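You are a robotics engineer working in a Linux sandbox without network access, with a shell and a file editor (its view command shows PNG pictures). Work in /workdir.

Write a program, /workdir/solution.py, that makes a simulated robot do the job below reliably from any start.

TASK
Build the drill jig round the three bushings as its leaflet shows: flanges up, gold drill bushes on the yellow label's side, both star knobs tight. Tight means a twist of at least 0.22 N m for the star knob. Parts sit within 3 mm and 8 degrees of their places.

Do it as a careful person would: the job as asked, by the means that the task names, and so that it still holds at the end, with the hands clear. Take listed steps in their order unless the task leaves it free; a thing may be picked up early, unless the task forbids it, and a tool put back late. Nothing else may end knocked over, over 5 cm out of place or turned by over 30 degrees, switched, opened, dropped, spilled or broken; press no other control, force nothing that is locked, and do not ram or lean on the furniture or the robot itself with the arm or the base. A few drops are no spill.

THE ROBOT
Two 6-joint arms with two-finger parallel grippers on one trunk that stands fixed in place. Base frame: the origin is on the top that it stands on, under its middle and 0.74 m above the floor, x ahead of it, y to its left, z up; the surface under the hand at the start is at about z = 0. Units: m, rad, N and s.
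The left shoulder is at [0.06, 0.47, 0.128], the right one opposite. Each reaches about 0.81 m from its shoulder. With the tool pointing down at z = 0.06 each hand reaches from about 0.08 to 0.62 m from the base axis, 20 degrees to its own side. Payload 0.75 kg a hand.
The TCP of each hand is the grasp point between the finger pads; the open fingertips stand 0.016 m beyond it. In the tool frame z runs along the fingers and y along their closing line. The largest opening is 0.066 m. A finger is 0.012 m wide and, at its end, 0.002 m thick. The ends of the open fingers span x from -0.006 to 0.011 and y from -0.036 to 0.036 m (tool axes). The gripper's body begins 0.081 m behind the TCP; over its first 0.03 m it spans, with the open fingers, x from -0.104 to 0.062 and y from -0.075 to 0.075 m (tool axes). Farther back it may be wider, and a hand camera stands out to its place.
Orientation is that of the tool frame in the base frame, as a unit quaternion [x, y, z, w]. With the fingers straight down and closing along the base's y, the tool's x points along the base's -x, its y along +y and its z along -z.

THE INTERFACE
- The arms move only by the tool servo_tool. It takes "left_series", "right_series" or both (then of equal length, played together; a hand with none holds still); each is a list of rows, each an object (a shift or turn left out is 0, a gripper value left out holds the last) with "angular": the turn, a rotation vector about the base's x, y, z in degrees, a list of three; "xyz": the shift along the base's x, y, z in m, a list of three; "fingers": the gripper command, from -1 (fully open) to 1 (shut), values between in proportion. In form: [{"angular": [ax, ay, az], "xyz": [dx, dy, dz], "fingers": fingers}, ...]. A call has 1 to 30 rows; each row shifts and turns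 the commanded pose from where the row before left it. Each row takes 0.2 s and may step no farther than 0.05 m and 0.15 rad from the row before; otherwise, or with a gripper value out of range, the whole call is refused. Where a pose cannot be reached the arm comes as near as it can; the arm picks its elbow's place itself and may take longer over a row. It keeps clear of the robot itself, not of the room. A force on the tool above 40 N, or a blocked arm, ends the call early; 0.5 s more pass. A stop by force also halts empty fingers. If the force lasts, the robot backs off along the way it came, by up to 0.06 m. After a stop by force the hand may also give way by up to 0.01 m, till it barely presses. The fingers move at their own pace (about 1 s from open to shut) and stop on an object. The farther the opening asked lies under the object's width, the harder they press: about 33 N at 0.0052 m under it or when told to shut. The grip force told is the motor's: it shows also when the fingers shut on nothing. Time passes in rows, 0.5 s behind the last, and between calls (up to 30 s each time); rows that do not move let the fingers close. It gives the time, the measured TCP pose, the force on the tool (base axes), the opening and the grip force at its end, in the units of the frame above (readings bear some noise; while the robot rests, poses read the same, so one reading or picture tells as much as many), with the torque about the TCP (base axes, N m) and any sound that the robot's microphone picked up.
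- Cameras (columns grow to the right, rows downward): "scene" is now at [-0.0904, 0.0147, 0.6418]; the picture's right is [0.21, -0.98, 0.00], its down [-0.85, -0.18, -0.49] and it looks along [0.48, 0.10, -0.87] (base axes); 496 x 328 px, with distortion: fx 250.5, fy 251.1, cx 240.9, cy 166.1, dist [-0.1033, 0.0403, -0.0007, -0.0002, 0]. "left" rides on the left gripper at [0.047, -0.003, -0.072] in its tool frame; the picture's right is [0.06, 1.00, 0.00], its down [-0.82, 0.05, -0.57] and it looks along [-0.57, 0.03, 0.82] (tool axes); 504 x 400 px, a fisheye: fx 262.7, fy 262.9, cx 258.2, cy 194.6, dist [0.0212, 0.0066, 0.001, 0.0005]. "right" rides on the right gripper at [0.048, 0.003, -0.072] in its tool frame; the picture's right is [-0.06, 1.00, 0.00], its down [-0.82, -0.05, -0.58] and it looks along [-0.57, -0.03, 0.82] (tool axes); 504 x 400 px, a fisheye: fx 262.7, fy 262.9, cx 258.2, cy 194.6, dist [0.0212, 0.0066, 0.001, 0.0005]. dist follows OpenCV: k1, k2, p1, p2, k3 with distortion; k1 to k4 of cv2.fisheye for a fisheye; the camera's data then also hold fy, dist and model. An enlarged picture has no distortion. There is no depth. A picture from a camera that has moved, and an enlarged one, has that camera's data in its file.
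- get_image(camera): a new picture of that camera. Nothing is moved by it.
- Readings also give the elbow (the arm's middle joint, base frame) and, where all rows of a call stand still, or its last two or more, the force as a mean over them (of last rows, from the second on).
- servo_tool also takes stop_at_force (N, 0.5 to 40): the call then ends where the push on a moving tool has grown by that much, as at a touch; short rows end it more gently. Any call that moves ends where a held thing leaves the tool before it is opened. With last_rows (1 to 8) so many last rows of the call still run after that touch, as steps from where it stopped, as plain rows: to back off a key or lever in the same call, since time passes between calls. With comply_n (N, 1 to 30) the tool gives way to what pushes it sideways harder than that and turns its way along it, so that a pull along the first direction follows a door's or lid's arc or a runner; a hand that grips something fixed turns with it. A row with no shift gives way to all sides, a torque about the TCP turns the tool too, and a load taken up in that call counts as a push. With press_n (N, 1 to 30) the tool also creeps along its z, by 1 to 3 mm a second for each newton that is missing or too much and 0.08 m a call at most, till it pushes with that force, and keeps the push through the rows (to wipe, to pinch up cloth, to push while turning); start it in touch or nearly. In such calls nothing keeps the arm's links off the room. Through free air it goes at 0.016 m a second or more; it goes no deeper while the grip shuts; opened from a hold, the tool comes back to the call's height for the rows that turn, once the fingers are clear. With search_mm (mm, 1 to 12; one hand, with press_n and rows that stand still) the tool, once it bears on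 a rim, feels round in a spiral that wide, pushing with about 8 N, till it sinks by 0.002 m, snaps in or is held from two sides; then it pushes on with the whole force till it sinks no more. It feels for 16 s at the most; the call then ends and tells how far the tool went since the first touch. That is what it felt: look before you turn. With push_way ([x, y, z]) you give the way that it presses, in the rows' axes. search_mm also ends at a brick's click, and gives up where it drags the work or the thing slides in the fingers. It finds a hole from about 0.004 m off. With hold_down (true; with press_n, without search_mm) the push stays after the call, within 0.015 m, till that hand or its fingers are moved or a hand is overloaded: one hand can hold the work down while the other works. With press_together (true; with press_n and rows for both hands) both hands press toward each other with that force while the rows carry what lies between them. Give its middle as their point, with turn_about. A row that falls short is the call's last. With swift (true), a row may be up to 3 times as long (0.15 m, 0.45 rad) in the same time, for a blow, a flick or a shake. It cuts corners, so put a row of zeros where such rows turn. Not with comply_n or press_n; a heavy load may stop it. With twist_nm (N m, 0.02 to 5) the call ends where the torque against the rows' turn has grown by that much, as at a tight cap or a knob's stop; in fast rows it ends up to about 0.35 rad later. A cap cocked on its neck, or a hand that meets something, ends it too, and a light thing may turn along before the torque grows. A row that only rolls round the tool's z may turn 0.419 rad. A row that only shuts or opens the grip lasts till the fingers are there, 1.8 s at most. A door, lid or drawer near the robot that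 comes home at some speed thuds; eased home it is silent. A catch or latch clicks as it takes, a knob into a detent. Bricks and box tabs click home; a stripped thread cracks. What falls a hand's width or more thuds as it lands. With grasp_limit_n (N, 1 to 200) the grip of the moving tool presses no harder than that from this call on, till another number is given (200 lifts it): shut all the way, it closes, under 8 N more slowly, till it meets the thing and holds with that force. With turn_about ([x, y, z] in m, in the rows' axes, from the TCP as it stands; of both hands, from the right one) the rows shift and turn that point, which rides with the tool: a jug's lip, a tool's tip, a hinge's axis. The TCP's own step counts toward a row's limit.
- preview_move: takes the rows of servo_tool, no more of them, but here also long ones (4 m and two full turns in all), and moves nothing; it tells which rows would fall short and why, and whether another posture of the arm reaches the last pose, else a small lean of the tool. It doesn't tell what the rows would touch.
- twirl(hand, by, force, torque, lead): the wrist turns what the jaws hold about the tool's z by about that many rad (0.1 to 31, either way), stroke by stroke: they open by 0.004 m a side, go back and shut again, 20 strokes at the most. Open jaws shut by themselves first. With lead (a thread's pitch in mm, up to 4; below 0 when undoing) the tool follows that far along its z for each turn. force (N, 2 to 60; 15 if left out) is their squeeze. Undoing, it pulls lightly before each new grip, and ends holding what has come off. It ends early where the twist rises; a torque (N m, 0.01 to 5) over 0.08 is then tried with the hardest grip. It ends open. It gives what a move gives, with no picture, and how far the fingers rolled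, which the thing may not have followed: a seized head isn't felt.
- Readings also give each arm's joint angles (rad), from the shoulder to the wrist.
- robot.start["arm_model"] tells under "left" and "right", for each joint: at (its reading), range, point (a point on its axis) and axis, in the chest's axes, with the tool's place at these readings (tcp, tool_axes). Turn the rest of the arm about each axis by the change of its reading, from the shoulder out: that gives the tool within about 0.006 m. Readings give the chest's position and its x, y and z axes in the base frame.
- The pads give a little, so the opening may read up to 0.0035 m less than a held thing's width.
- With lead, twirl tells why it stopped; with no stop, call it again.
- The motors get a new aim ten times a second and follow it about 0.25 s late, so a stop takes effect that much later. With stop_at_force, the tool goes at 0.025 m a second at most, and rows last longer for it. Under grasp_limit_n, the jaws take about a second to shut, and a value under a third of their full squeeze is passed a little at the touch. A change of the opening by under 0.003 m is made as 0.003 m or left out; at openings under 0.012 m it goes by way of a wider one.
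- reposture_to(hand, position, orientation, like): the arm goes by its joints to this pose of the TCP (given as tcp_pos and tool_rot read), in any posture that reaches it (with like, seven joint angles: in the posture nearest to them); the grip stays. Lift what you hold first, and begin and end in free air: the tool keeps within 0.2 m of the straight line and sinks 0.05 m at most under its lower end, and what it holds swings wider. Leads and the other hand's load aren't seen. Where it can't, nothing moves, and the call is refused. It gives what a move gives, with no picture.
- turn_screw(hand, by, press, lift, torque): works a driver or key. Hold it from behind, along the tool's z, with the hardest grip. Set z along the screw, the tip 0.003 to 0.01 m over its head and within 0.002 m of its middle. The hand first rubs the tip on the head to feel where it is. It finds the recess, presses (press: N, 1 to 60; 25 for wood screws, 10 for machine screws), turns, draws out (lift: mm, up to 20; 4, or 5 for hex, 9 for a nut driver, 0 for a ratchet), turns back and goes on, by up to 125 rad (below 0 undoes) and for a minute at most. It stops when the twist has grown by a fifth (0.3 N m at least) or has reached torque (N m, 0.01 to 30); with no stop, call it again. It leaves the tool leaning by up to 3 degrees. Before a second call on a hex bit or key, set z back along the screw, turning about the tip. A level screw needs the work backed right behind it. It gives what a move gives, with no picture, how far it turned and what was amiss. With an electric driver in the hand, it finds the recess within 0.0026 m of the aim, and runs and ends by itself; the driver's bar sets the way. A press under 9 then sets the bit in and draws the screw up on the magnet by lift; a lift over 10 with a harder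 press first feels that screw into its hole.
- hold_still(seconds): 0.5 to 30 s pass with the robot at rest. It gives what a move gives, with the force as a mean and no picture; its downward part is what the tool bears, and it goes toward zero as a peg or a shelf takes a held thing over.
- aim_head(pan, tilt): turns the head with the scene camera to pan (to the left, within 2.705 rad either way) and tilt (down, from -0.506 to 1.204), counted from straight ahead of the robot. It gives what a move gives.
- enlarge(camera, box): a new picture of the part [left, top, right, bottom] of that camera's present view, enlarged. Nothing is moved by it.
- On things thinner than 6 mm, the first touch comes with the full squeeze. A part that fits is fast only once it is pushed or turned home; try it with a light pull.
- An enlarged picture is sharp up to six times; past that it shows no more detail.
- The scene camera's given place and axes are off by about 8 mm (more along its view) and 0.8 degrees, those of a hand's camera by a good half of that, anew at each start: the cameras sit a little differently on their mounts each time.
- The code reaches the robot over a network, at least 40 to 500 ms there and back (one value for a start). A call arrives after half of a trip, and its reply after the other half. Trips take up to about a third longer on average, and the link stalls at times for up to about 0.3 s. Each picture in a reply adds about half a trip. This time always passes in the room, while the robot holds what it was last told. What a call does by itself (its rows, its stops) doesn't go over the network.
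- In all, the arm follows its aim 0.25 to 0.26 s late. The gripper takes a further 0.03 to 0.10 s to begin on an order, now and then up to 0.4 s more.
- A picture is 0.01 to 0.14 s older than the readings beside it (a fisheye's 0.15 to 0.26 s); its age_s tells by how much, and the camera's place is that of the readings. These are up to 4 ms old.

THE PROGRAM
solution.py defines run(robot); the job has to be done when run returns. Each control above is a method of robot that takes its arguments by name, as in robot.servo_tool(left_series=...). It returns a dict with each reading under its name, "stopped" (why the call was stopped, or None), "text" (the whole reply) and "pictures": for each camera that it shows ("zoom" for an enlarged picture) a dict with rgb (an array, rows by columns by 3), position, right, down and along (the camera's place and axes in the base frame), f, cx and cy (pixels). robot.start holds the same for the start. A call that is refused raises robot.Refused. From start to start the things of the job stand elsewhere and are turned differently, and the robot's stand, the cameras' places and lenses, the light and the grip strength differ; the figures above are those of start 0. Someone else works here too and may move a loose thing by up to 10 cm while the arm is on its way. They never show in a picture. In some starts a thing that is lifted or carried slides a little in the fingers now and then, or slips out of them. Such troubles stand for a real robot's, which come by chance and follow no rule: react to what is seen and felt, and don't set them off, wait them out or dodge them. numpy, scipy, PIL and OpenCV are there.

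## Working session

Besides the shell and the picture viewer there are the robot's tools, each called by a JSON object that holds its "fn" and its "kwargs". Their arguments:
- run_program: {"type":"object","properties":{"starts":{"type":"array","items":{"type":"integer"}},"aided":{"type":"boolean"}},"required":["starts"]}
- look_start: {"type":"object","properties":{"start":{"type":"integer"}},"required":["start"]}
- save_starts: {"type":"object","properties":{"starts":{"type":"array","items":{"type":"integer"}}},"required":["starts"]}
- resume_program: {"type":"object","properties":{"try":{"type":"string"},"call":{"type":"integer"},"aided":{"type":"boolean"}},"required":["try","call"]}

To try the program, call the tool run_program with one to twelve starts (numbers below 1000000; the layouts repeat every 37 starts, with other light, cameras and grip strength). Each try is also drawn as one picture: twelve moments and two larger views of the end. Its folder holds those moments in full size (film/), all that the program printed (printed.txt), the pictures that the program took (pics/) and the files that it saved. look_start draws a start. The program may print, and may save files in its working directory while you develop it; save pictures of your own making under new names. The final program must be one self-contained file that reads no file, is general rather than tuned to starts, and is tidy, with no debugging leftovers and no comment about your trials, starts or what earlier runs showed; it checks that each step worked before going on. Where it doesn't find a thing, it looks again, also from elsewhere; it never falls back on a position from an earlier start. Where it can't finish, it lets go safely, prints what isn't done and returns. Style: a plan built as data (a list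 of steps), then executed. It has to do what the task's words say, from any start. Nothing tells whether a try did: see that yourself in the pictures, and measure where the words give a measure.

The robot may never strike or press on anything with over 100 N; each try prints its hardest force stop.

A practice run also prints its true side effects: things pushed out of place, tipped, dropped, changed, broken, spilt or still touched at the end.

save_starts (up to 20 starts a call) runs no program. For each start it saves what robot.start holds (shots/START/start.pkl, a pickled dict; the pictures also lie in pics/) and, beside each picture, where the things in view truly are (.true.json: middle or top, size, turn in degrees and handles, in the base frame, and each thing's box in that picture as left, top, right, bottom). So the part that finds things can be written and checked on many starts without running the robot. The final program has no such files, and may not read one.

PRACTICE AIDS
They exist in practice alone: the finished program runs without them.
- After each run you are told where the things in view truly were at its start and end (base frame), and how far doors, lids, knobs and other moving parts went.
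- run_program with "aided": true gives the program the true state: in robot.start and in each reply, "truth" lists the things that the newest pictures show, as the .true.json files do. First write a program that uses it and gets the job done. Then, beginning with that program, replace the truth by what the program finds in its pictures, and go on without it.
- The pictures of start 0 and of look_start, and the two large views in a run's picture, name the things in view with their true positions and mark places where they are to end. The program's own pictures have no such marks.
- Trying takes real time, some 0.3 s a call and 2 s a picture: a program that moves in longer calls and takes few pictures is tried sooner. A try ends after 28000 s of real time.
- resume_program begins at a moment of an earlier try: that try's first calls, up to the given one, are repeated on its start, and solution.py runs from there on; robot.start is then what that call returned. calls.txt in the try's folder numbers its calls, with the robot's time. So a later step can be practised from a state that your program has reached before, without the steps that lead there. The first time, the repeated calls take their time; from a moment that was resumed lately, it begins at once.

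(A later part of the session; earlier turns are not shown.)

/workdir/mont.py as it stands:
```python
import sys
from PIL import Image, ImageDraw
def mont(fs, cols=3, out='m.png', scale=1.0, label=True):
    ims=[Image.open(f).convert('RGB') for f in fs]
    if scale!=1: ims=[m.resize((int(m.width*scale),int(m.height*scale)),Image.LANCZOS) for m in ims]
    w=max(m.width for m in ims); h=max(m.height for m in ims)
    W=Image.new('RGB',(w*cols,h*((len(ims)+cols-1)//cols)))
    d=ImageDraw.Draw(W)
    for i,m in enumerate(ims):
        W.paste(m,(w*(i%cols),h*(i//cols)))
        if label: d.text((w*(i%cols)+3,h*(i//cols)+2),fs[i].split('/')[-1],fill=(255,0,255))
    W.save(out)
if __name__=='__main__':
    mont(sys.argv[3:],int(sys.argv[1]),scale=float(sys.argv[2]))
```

View /workdir/m.png

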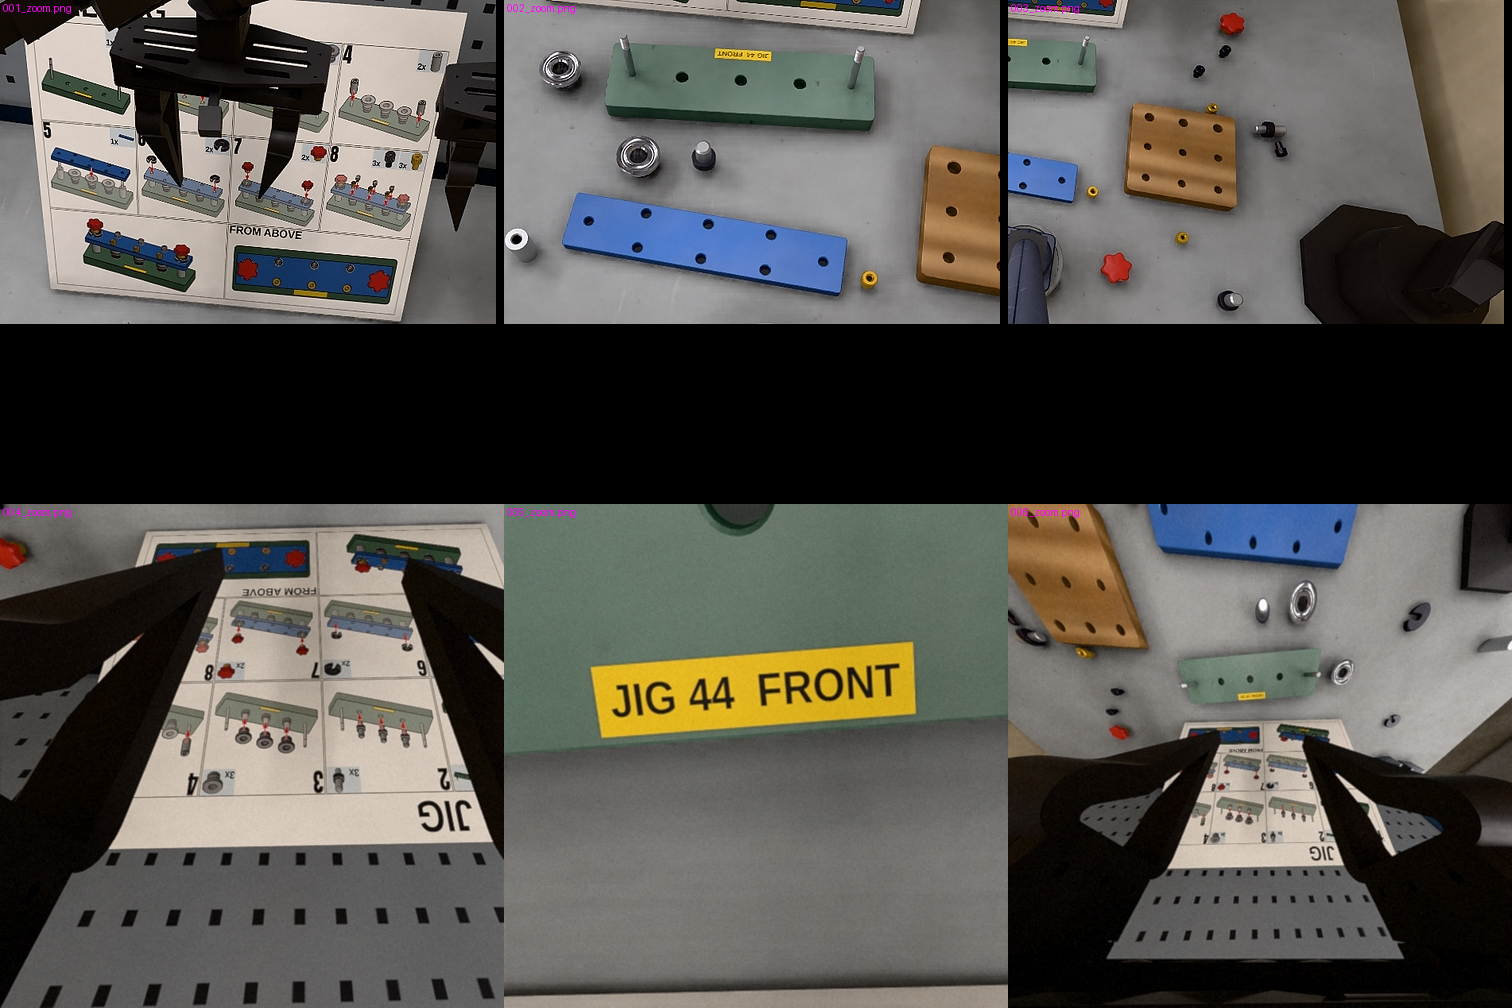

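View /workdir/runs/003_start1/film.png

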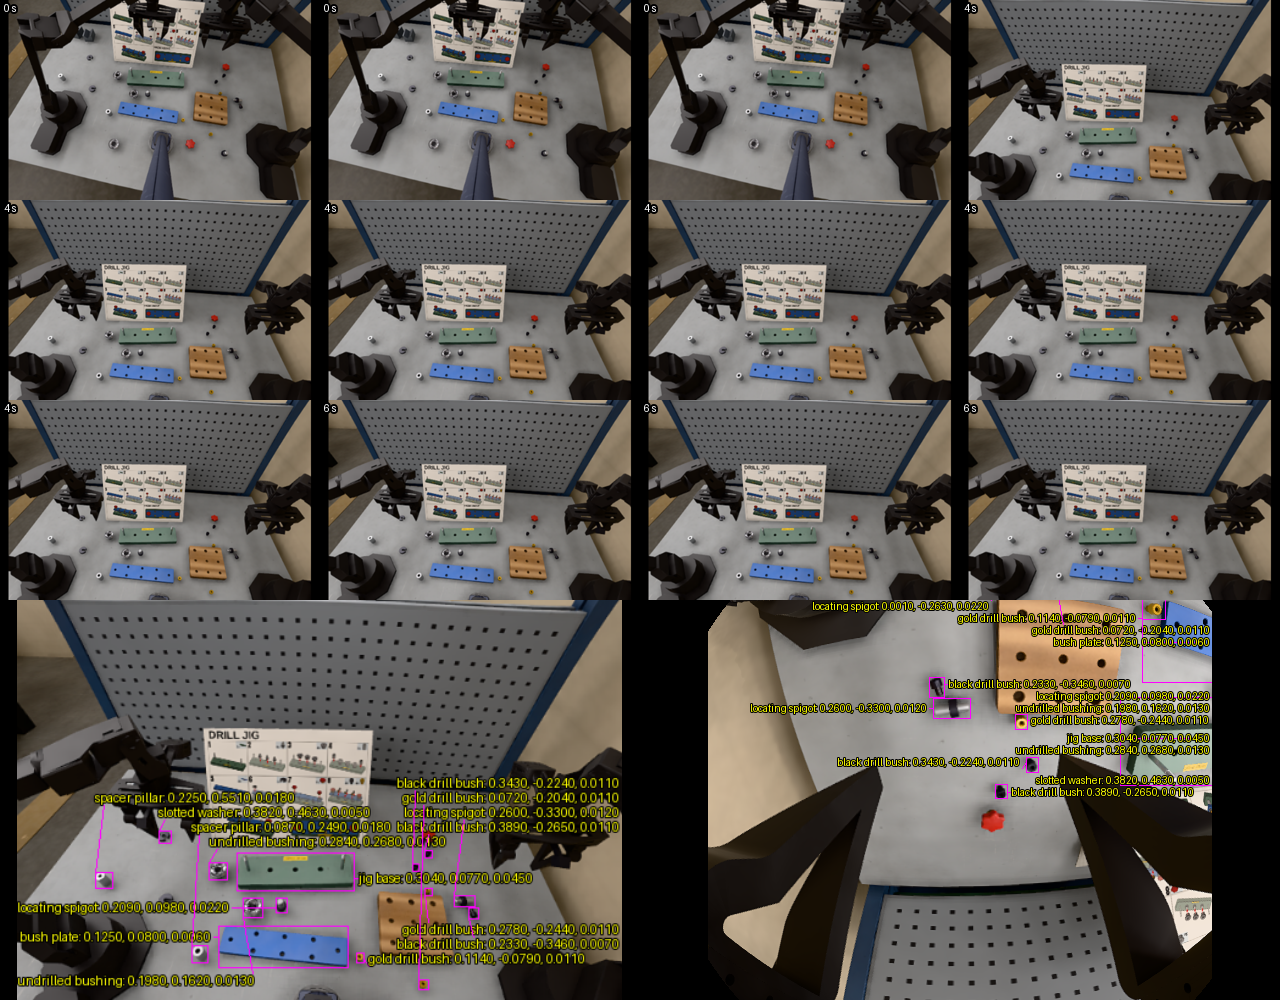

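```bash
cd /workdir; cat > tr.py <<'E'
import json,glob,collections
def things(s):
    T={}
    for c in ['scene','left','right']:
        for t in json.load(open(f'shots/{s}/pics/000_{c}.true.json'))['things']:
            T[(t['name'],tuple(t['centre']))]=t
    return list(T.values())
if __name__=='__main__':
    import pickle
    for s in range(20):
        T=things(s)
        print(s,len(T), [ (t['name'][:7],t['centre'][:2],t['yaw']) for t in T if t['name'] in('jig base','bush plate')])
        for t in T:
            if t['tilt']!=0 or t['foot_top_z'][0]>0.001: print('     ',t['name'],t['centre'],t['size'],t['yaw'],t['tilt'],t['foot_top_z'], {k:v for k,v in t.items() if k not in ('name','centre','size','yaw','tilt','foot_top_z','box')})
    by=collections.defaultdict(list)
    for s in range(20):
        for t in things(s): by[t['name']].append(t)
    import numpy as np
    for n,l in by.items():
        c=np.array([t['centre'] for t in l]); print(n,len(l),c.min(0),c.max(0),set(tuple(t['size']) for t in l))
E
python3 tr.py
```

```text
0 16 [('jig bas', [0.335, 0.08], -90.0), ('bush pl', [0.237, 0.077], -93.0)]
      gold drill bush [0.231, 0.071, 0.023] [0.015, 0.015, 0.021] -71.0 0 [0.012, 0.033] {}
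      black drill bush [0.256, -0.003, 0.023] [0.015, 0.015, 0.021] 153.0 0 [0.012, 0.033] {}
1 16 [('jig bas', [0.304, 0.077], 97.0), ('bush pl', [0.125, 0.08], -90.0)]
      black drill bush [0.233, -0.346, 0.007] [0.015, 0.015, 0.021] 105.0 90 [-0.001, 0.016] {}
      locating spigot [0.26, -0.33, 0.012] [0.024, 0.024, 0.044] 6.0 90 [-0.005, 0.028] {}
2 16 [('jig bas', [0.335, -0.12], -90.0), ('bush pl', [0.23, -0.102], -92.0)]
3 16 [('jig bas', [0.285, 0.08], -90.0), ('bush pl', [0.166, 0.179], -105.0)]
      gold drill bush [0.161, 0.063, 0.023] [0.015, 0.015, 0.021] 169.0 0 [0.012, 0.033] {}
4 16 [('jig bas', [0.392, -0.011], -76.0), ('bush pl', [0.236, -0.057], -90.0)]
      black drill bush [0.226, -0.075, 0.023] [0.015, 0.015, 0.021] -8.0 0 [0.012, 0.033] {}
5 16 [('jig bas', [0.335, -0.02], -90.0), ('bush pl', [0.245, -0.061], -90.0)]
6 16 [('jig bas', [0.335, 0.08], -90.0), ('bush pl', [0.197, 0.127], -90.0)]
      black drill bush [0.107, 0.147, 0.007] [0.015, 0.015, 0.021] -70.0 90 [-0.003, 0.018] {}
      gold drill bush [0.181, -0.027, 0.007] [0.015, 0.015, 0.021] 0.0 90 [-0.001, 0.016] {}
7 16 [('jig bas', [0.335, 0.08], -90.0), ('bush pl', [0.2, 0.118], -96.0)]
      black drill bush [0.176, 0.041, 0.023] [0.015, 0.015, 0.021] 110.0 0 [0.012, 0.033] {}
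8 16 [('jig bas', [0.285, 0.03], -90.0), ('bush pl', [0.152, 0.026], -103.0)]
      black drill bush [0.101, 0.081, 0.007] [0.015, 0.015, 0.021] 120.0 90 [-0.003, 0.018] {}
9 16 [('jig bas', [0.407, -0.148], -97.0), ('bush pl', [0.225, -0.12], -90.0)]
      black drill bush [0.166, -0.235, 0.007] [0.015, 0.015, 0.021] 80.0 90 [-0.001, 0.016] {}
10 16 [('jig bas', [0.335, 0.08], -90.0), ('bush pl', [0.229, 0.154], -86.0)]
      black drill bush [0.246, 0.268, 0.023] [0.015, 0.015, 0.021] -112.0 0 [0.012, 0.033] {}
11 16 [('jig bas', [0.366, -0.055], 74.0), ('bush pl', [0.204, -0.01], -94.0)]
      gold drill bush [0.194, -0.112, 0.019] [0.015, 0.015, 0.021] 16.0 90 [0.011, 0.028] {}
12 16 [('jig bas', [0.394, 0.047], -71.0), ('bush pl', [0.26, 0.074], -91.0)]
      gold drill bush [0.25, 0.105, 0.023] [0.015, 0.015, 0.021] 35.0 0 [0.012, 0.033] {}
      gold drill bush [0.401, -0.173, 0.007] [0.015, 0.015, 0.021] -90.0 90 [-0.001, 0.016] {}
13 16 [('jig bas', [0.335, 0.08], -90.0), ('bush pl', [0.23, 0.157], -85.0)]
14 16 [('jig bas', [0.335, -0.02], -90.0), ('bush pl', [0.262, 0.286], 177.0)]
15 16 [('jig bas', [0.335, -0.02], -90.0), ('bush pl', [0.225, -0.02], -90.0)]
      black drill bush [0.233, 0.033, 0.023] [0.015, 0.015, 0.021] -7.0 0 [0.012, 0.033] {}
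16 16 [('jig bas', [0.335, 0.03], -90.0), ('bush pl', [0.243, 0.048], -94.0)]
17 16 [('jig bas', [0.342, -0.148], 94.0), ('bush pl', [0.177, -0.099], -80.0)]
      black drill bush [0.199, -0.105, 0.023] [0.015, 0.015, 0.021] 133.0 0 [0.012, 0.033] {}
18 16 [('jig bas', [0.335, 0.08], -90.0), ('bush pl', [0.223, 0.07], -87.0)]
19 16 [('jig bas', [0.285, 0.03], -90.0), ('bush pl', [0.115, 0.025], 87.0)]
jig base 20 [ 0.285 -0.148  0.045] [0.407 0.08  0.045] {(0.28, 0.08, 0.09)}
locating spigot 60 [ 0.001 -0.523  0.012] [0.556 0.098 0.022] {(0.024, 0.024, 0.044)}
undrilled bushing 60 [-0.041 -0.071  0.013] [0.547 0.564 0.013] {(0.044, 0.044, 0.026)}
gold drill bush 60 [ 0.072 -0.537  0.007] [0.496 0.108 0.023] {(0.015, 0.015, 0.021)}
black drill bush 59 [ 0.101 -0.489  0.007] [0.494 0.268 0.023] {(0.015, 0.015, 0.021)}
bush plate 20 [ 0.115 -0.12   0.006] [0.262 0.286 0.006] {(0.27, 0.056, 0.012)}
spacer pillar 21 [ 0.033 -0.247  0.018] [0.49  0.463 0.018] {(0.022, 0.022, 0.036)}
slotted washer 20 [ 0.074 -0.062  0.005] [0.449 0.463 0.005] {(0.034, 0.033, 0.009)}
```

```bash
mkdir -p /workdir/dev; cd /workdir; cat > dev/base0.py <<'E'
import numpy as np, cv2, pickle, time
from scipy.spatial.transform import Rotation as Rot
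np.set_printoptions(precision=4, suppress=True, linewidth=200)
def down(yaw=0.0, pitch=0.0):
    return Rot.from_euler('z', yaw).as_matrix() @ Rot.from_euler('y', pitch).as_matrix() @ np.diag([-1., 1, -1])
class R:
    def __init__(s, robot):
        s.r=robot; s.last=robot.start; s.log=[]
        s.cmd={h:s.pose(h) for h in ('left','right')}
    def pose(s,h):
        return np.array(s.last[h+'_tcp_pos']), Rot.from_quat(s.last[h+'_tool_rot']).as_matrix()
    def servo(s,**k):
        s.last=s.r.servo_tool(**k)
        if s.last['stopped']: print('STOP',s.last['stopped'])
        return s.last
    def go(s,h,p,M=None,step=0.03,f=None,hold=2,**k):
        p0,M0=s.cmd[h]
        M=M0 if M is None else M
        p=np.array(p,float)
        rv=Rot.from_matrix(M@M0.T).as_rotvec()
        n=int(max(1,np.ceil(np.linalg.norm(p-p0)/step),np.ceil(np.linalg.norm(rv)/0.14)))
        row={'xyz':list((p-p0)/n),'angular':list(np.degrees(rv)/n)}
        if f is not None: row['fingers']=f
        rows=[row]*n+[{}]*hold
        for i in range(0,len(rows),30):
            s.servo(**{h+'_series':rows[i:i+30]},**k)
        s.cmd[h]=(p,M)
        q,Q=s.pose(h)
        print('go',h,p,'err',(q-p)*1000,np.degrees(Rot.from_matrix(Q@M.T).as_rotvec()),'F',s.last[h+'_force'],'w',s.last[h+'_width'])
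    def snap(s,c,box=None,tag=''):
        r=s.r.get_image(camera=c) if box is None else s.r.enlarge(camera=c,box=[int(round(b)) for b in box])
        p=list(r['pictures'].values())[0]
        s.log.append(dict(tag=tag,cam=c,box=box,pic=p,state={k:v for k,v in s.last.items() if k not in('pictures','text')},truth=r.get('truth')))
        return p
    def save(s):
        pickle.dump(s.log,open('log.pkl','wb'))
def proj(p,X):
    d=np.asarray(X,float)-p['position']
    x,y,z=d@p['right'],d@p['down'],d@p['along']
    if p.get('model')=='fisheye':
        r=np.hypot(x,y); t=np.arctan2(r,z); k=p['dist']
        td=t*(1+k[0]*t**2+k[1]*t**4+k[2]*t**6+k[3]*t**8)
        return np.array([p['cx']+p['f']*td*x/r,p['cy']+p['fy']*td*y/r])
    x,y=x/z,y/z
    if p.get('model')=='radial':
        k=p['dist']; r2=x*x+y*y; g=1+k[0]*r2+k[1]*r2*r2
        x,y=x*g,y*g
    return np.array([p['cx']+p['f']*x,p['cy']+p.get('fy',p['f'])*y])
E
cat dev/base0.py - > solution.py <<'E'
def run(robot):
    r=R(robot)
    t0=time.time()
    r.go('right',[0.2,-0.33,0.2],down())
    r.go('left',[0.2,0.33,0.2],down())
    r.last=robot.aim_head(pan=0.1,tilt=0.8)
    for b in ([160,160,245,215],[235,160,320,215],[160,200,245,255],[235,200,320,255]): r.snap('scene',b,'leaf')
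    def look(h,X,half,yaw=0,pitch=0,d=0.07):
        M=down(yaw,pitch)
        r.go(h,np.array(X)-M[:,2]*d+M[:,0]*0.01,M)
        p=r.snap(h)
        u=proj(p,X)
        r.snap(h,[u[0]-half,u[1]-half,u[0]+half,u[1]+half])
    look('left',[0.284,0.268,0.013],60)
    look('left',[0.209,0.098,0.022],60)
    look('left',[0.087,0.249,0.018],60)
    r.go('left',[0.2,0.33,0.2],down())
    look('left',[0.382,0.463,0.005],60)
    r.go('left',[0.2,0.33,0.2],down())
    look('left',[0.29,0.196,0.06],80,d=0.1)
    r.go('left',[0.2,0.33,0.2],down())
    look('right',[0.26,-0.33,0.012],70)
    look('right',[0.233,-0.346,0.007],50)
    look('right',[0.278,-0.244,0.011],50)
    look('right',[0.43,-0.30,0.015],100)
    print(time.time()-t0)
    r.save()
E
```

```text
(no output)
```

{"fn": "run_program", "kwargs": {"starts": [1]}}

```text
start 1: the program ran to its end; ended at 39 s after 37 calls; force stops 0; side effects: none; picture: runs/004_start1/film.png
truly, at the start (base frame, m): jig base middle [0.304, 0.077, 0.045], turned 97.0 degrees; locating spigot middle [0.001, -0.263, 0.022], turned 162.0 degrees; undrilled bushing middle [0.284, 0.268, 0.013], turned -77.0 degrees; gold drill bush middle [0.278, -0.244, 0.011], turned -15.0 degrees; black drill bush middle [0.233, -0.346, 0.007], turned 105.0 degrees; locating spigot middle [0.209, 0.098, 0.022], turned -94.0 degrees; undrilled bushing middle [0.198, 0.162, 0.013], turned 177.0 degrees; gold drill bush middle [0.114, -0.079, 0.011], turned -32.0 degrees; black drill bush middle [0.389, -0.265, 0.011], turned 156.0 degrees; locating spigot middle [0.26, -0.33, 0.012], turned 6.0 degrees; undrilled bushing middle [-0.041, 0.188, 0.013], turned 135.0 degrees; gold drill bush middle [0.072, -0.204, 0.011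], turned -147.0 degrees; black drill bush middle [0.343, -0.224, 0.011], turned -95.0 degrees; bush plate middle [0.125, 0.08, 0.006], turned -90.0 degrees; spacer pillar middle [0.087, 0.249, 0.018], turned 90.0 degrees; slotted washer middle [0.382, 0.463, 0.005], turned -35.0 degrees
truly, at the end (base frame, m): jig base middle [0.304, 0.077, 0.045], turned 97.0 degrees; undrilled bushing middle [0.284, 0.268, 0.013], turned -77.0 degrees; gold drill bush middle [0.278, -0.244, 0.011], turned -15.0 degrees; black drill bush middle [0.233, -0.346, 0.007], turned 105.0 degrees; locating spigot middle [0.209, 0.098, 0.022], turned -94.0 degrees; undrilled bushing middle [0.198, 0.162, 0.013], turned 177.0 degrees; gold drill bush middle [0.114, -0.079, 0.011], turned -32.0 degrees; black drill bush middle [0.389, -0.265, 0.011], turned 156.0 degrees; locating spigot middle [0.26, -0.33, 0.012], turned 6.0 degrees; gold drill bush middle [0.072, -0.204, 0.011], turned -147.0 degrees; black drill bush middle [0.343, -0.224, 0.011], turned -95.0 degrees; bush plate middle [0.125, 0.08, 0.006], turned -90.0 degrees; spacer pillar middle [0.087, 0.249, 0.018], turned 90.0 degrees; slotted washer middle [0.382, 0.463, 0.005], turned -35.0 degrees; spacer pillar middle [0.225, 0.551, 0.018], turned 37.0 degrees; slotted washer middle [0.197, 0.377, 0.005], turned -3.0 degrees
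go right [ 0.2  -0.33  0.2 ] err [0.6 2.1 5. ] [0.1146 0.1146 0.1146] F [1.9, 3.4, 1.9] w 0.0661
go left [0.2  0.33 0.2 ] err [ 2.3 -0.5  6. ] [-0.2292 -0.1146 -0.1146] F [1.9, -3.9, 1.4] w 0.0661
go left [0.274 0.268 0.083] err [-5.4  6.2  5.7] [-0.3438  0.     -0.1146] F [-3.8, 3.3, 0.5] w 0.0661
go left [0.199 0.098 0.092] err [-1.6  5.   5.8] [-0.4584 -0.3438  0.    ] F [-1.3, 6.1, -1.1] w 0.0661
go left [0.077 0.249 0.088] err [-1.9  1.7  3.8] [-0.1146 -0.4584 -0.1146] F [-0.3, -4.8, -0.4] w 0.0661
go left [0.2  0.33 0.2 ] err [-0.9  3.8  1.5] [-0.2292  0.      0.    ] F [-1.4, 0.0, -3.5] w 0.0661
go left [0.372 0.463 0.075] err [-7.7  0.8  7.3] [-1.0313  0.3438 -0.1146] F [-3.8, -0.3, -0.5] w 0.0661
go left [0.2  0.33 0.2 ] err [-1.7  3.3  1.1] [ 0.      0.573  -0.1146] F [1.5, -1.1, -3.8] w 0.0661
go left [0.28  0.196 0.16 ] err [-2.2  6.6  3.8] [-0.3438  0.1146 -0.1146] F [-3.2, 4.4, -0.8] w 0.0661
go left [0.2  0.33 0.2 ] err [0.2 0.3 4.3] [-0.4584 -0.1146  0.    ] F [3.3, -4.1, 1.3] w 0.0661
go right [ 0.25  -0.33   0.082] err [-1.7 -0.4  9.5] [ 0.8021 -0.4584  0.1146] F [0.1, 1.4, 2.4] w 0.0661
go right [ 0.223 -0.346  0.077] err [-0.4 -1.6  4.8] [0.2292 0.4584 0.2292] F [4.1, 1.7, 0.4] w 0.0661
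go right [ 0.268 -0.244  0.081] err [-2.9 -2.4  5.2] [ 0.573  -0.1146  0.1146] F [-3.2, -3.4, -1.1] w 0.0661
go right [ 0.42  -0.3    0.085] err [-4.  -3.   3.7] [0.4584 0.1146 0.1146] F [-5.6, -1.3, -0.7] w 0.0661
32.505879640579224
```

```bash
cd /workdir; ls runs/004_start1 runs/004_start1/pics | tr '\n' ' '; python3 mont.py 2 1.5 $(ls runs/004_start1/pics/*zoom.png | head -4); cp m.png m1.png;  python3 mont.py 3 1 $(ls runs/004_start1/pics/*zoom.png | tail -9)
```

```text
runs/004_start1: calls.txt film film.png log.pkl pics printed.txt solution.py  runs/004_start1/pics: 000_left.json 000_left.png 000_right.json 000_right.png 000_scene.json 000_scene.png 005_zoom.json 005_zoom.png 006_zoom.json 006_zoom.png 007_zoom.json 007_zoom.png 008_zoom.json 008_zoom.png 010_left.json 010_left.png 011_zoom.json 011_zoom.png 014_left.json 014_left.png 015_zoom.json 015_zoom.png 017_left.json 017_left.png 018_zoom.json 018_zoom.png 022_left.json 022_left.png 023_zoom.json 023_zoom.png 027_left.json 027_left.png 028_zoom.json 028_zoom.png 032_right.json 032_right.png 033_zoom.json 033_zoom.png 035_right.json 035_right.png 036_zoom.json 036_zoom.png 038_right.json 038_right.png 039_zoom.json 039_zoom.png 042_right.json 042_right.png 043_zoom.json 043_zoom.png 
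```

View /workdir/m1.png

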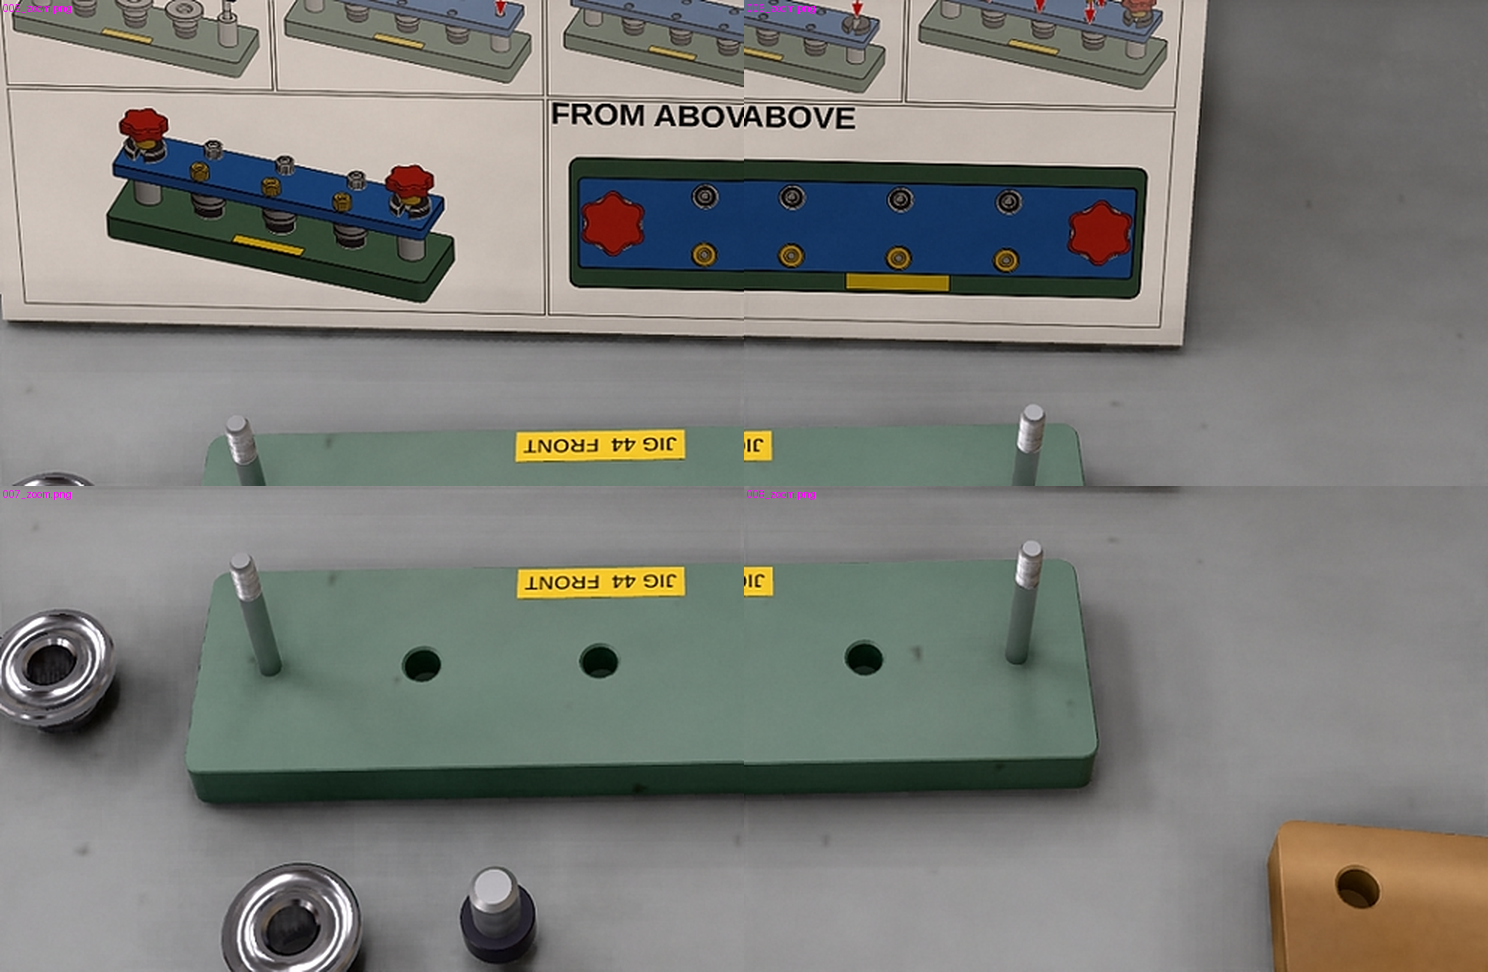

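View /workdir/m.png

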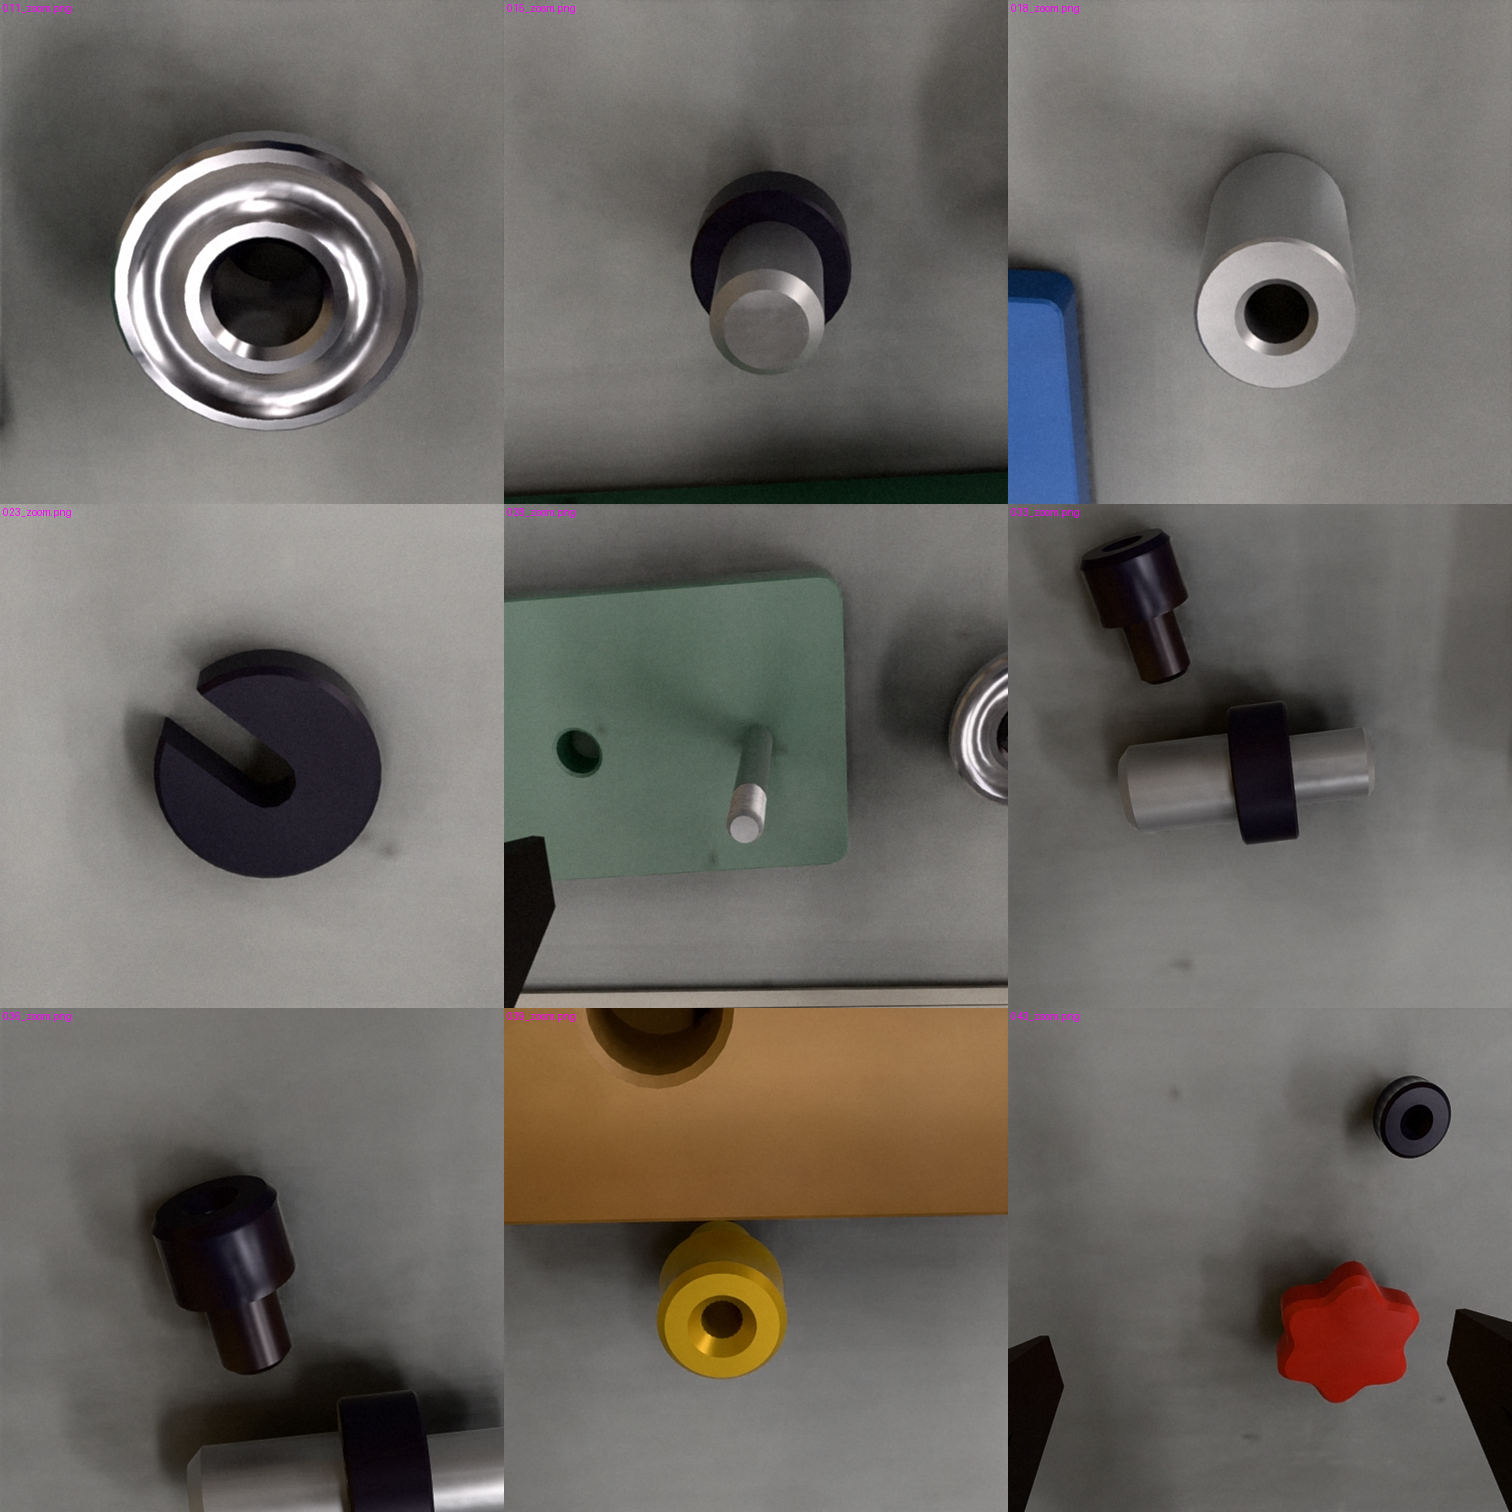

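```bash
cd /workdir; cat dev/base0.py - > solution.py <<'E'
def run(robot):
    r=R(robot)
    t0=time.time()
    r.go('right',[0.2,-0.33,0.2],down())
    r.go('left',[0.3,0.12,0.14],down(),hold=0)
    c=r.cmd['left'][0].copy()
    def show(tag):
        print(tag,'t',r.last['clock'],'pos-cmd',(r.pose('left')[0]-c)*1000,'pos',r.pose('left')[0]*1000,r.last['left_force'],r.last['left_joint angles'])
    for i in range(6):
        r.servo(left_series=[{}]); show('hold')
    r.last=robot.hold_still(seconds=5); show('still')
    r.snap('left',tag='step')
    for ax in (0,1,2):
        for sg in (1,-1,1):
            for i in range(6):
                d=np.zeros(3); d[ax]=0.002*sg; c+=d
                r.servo(left_series=[{'xyz':list(d)}]); show('step %d %d'%(ax,sg))
                if i in(2,5) and ax<2: r.snap('left',tag='step')
        d=np.zeros(3); d[ax]=-0.012; c+=d
        r.servo(left_series=[{'xyz':list(d)}]); show('back')
    r.cmd['left']=(c,down())
    rng=np.random.default_rng(0)
    for h,sg in (('left',1),('right',-1)):
        for i in range(22):
            for k in range(200):
                p=np.array([rng.uniform(0.15,0.38),sg*rng.uniform(0.0,0.35),rng.uniform(0.14,0.24)])
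                if np.hypot(p[0]-0.06,p[1]-sg*0.47)>0.52: continue
                az=np.arctan2(0.077-p[1],0.304-p[0])
                yaw=az+rng.uniform(-0.7,0.7)
                if np.hypot(0.077-p[1],0.304-p[0])<0.08: yaw=rng.uniform(-2,2)
                arm=np.arctan2(p[1]-sg*0.47,p[0]-0.06)
                if abs(yaw-arm)>2: continue
                if np.hypot(0.077-p[1],0.304-p[0])>0.25: continue
                break
            r.go(h,p,down(yaw,rng.uniform(-0.4,0.1)))
            r.snap(h,tag='cal')
        r.go(h,[0.2,sg*0.33,0.2],down())
    print(time.time()-t0)
    r.save()
E
```

```text
(no output)
```

{"fn": "run_program", "kwargs": {"starts": [1]}}

```text
start 1: the program ran to its end; ended at 185 s after 169 calls; force stops 0; side effects: none; picture: runs/005_start1/film.png
truly, at the start (base frame, m): jig base middle [0.304, 0.077, 0.045], turned 97.0 degrees; locating spigot middle [0.001, -0.263, 0.022], turned 162.0 degrees; undrilled bushing middle [0.284, 0.268, 0.013], turned -77.0 degrees; gold drill bush middle [0.278, -0.244, 0.011], turned -15.0 degrees; black drill bush middle [0.233, -0.346, 0.007], turned 105.0 degrees; locating spigot middle [0.209, 0.098, 0.022], turned -94.0 degrees; undrilled bushing middle [0.198, 0.162, 0.013], turned 177.0 degrees; gold drill bush middle [0.114, -0.079, 0.011], turned -32.0 degrees; black drill bush middle [0.389, -0.265, 0.011], turned 156.0 degrees; locating spigot middle [0.26, -0.33, 0.012], turned 6.0 degrees; undrilled bushing middle [-0.041, 0.188, 0.013], turned 135.0 degrees; gold drill bush middle [0.072, -0.204, 0.011], turned -147.0 degrees; black drill bush middle [0.343, -0.224, 0.011], turned -95.0 degrees; bush plate middle [0.125, 0.08, 0.006], turned -90.0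 degrees; spacer pillar middle [0.087, 0.249, 0.018], turned 90.0 degrees; slotted washer middle [0.382, 0.463, 0.005], turned -35.0 degrees
truly, at the end (base frame, m): jig base middle [0.304, 0.077, 0.045], turned 97.0 degrees; locating spigot middle [0.001, -0.263, 0.022], turned 162.0 degrees; undrilled bushing middle [0.284, 0.268, 0.013], turned -77.0 degrees; gold drill bush middle [0.278, -0.244, 0.011], turned -15.0 degrees; black drill bush middle [0.233, -0.346, 0.007], turned 105.0 degrees; locating spigot middle [0.209, 0.098, 0.022], turned -94.0 degrees; undrilled bushing middle [0.198, 0.162, 0.013], turned 177.0 degrees; gold drill bush middle [0.114, -0.079, 0.011], turned -32.0 degrees; black drill bush middle [0.389, -0.265, 0.011], turned 156.0 degrees; locating spigot middle [0.26, -0.33, 0.012], turned 6.0 degrees; undrilled bushing middle [-0.041, 0.188, 0.013], turned 135.0 degrees; gold drill bush middle [0.072, -0.204, 0.011], turned -147.0 degrees; black drill bush middle [0.343, -0.224, 0.011], turned -95.0 degrees; bush plate middle [0.125, 0.08, 0.006], turned -90.0 degrees; spacer pillar middle [0.087, 0.249, 0.018], turned 90.0 degrees; slotted washer middle [0.382, 0.463, 0.005], turned -35.0 degrees
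.348  -0.0865  0.1541] err [ 0.9387 -2.2986 -3.7247] [-1.3552  1.9504  0.1787] F [3.4, 2.6, 0.7] w 0.0661
go right [ 0.1884 -0.1384  0.231 ] err [ 0.5778  1.645  -2.8256] [-0.4026  1.1415  0.0476] F [2.0, 5.0, 1.1] w 0.0661
go right [ 0.3047 -0.0683  0.1978] err [-4.4811 -2.4124  2.4312] [ 0.1323  1.8132 -0.1048] F [-3.5, -6.7, -3.0] w 0.0661
go right [ 0.2393 -0.022   0.2126] err [  0.4447   1.6134 -10.9881] [-1.1287  0.9201  0.177 ] F [2.1, 7.6, 2.1] w 0.0661
go right [ 0.3509 -0.1653  0.2313] err [-1.3102  2.1051 -8.0622] [-1.4656  3.0625 -0.0814] F [-1.1, -0.5, -2.6] w 0.0661
go right [ 0.1793 -0.0257  0.147 ] err [-1.1027 -4.053   2.5674] [0.1451 1.0947 0.099 ] F [-1.2, -3.5, 0.4] w 0.0661
go right [ 0.2642 -0.0572  0.2074] err [-2.6115 -1.0598  2.0267] [ 0.5017  0.9951 -0.1462] F [-3.1, -6.2, -3.0] w 0.0661
go right [ 0.2831 -0.069   0.2208] err [-2.3145 -0.2678  1.9863] [ 0.393   1.4073 -0.1307] F [-3.7, -6.5, -3.7] w 0.0661
go right [ 0.2018 -0.1268  0.1817] err [ 0.1745  0.4078 -3.3448] [-0.8502  1.5817  0.5246] F [2.7, 3.7, 0.9] w 0.0661
go right [ 0.2436 -0.0001  0.2144] err [-2.798  -0.5948  2.1619] [0.009  0.8828 0.1257] F [-2.2, -5.4, -2.8] w 0.0661
go right [ 0.3114 -0.1029  0.2168] err [ 0.1392  2.5735 -8.7652] [-1.034   2.0387  0.0222] F [3.8, 5.7, 0.2] w 0.0661
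go right [ 0.24   -0.0258  0.1876] err [-0.0175 -2.1906  2.4833] [0.5007 0.6593 0.1668] F [-2.7, -5.3, -2.8] w 0.0661
go right [ 0.2848 -0.0429  0.2334] err [-2.6491 -0.5583  1.6231] [-0.2121  1.6462 -0.0253] F [-4.8, -6.7, -4.3] w 0.0661
go right [ 0.3793 -0.1227  0.1571] err [ -0.4124  -0.2058 -11.7021] [-1.4039  2.8934 -0.242 ] F [4.7, 5.6, 1.3] w 0.0661
go right [ 0.2144 -0.0667  0.2263] err [  1.481    0.6161 -10.895 ] [-0.8973  1.6193 -0.0389] F [1.6, 2.2, -1.1] w 0.0661
go right [ 0.2254 -0.0614  0.2075] err [-0.0359  0.0934 -7.5799] [-0.8858  1.2842  0.3616] F [2.5, 6.6, 2.4] w 0.0661
go right [ 0.367  -0.0698  0.1912] err [-3.1459 -2.4456  0.4826] [0.0385 1.1032 0.3768] F [-4.2, -4.0, -1.9] w 0.0661
go right [ 0.2783 -0.0043  0.2113] err [-1.5819 -4.0487  0.8006] [ 0.0498  1.392  -0.1744] F [-3.4, -7.6, -3.4] w 0.0661
go right [ 0.2906 -0.0258  0.1646] err [ -2.1079  -1.8992 -14.3406] [-1.9355  2.2057  0.0477] F [3.2, 6.6, 2.0] w 0.0661
go right [ 0.3101 -0.0478  0.1713] err [-0.9295 -2.0098  1.2404] [-0.2163  1.783  -0.3852] F [-3.4, -6.1, -2.3] w 0.0661
go right [ 0.2  -0.33  0.2 ] err [-0.1  0.8  5.6] [0.4584 0.     0.4584] F [2.8, 3.0, 1.2] w 0.0661
156.94591093063354
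```

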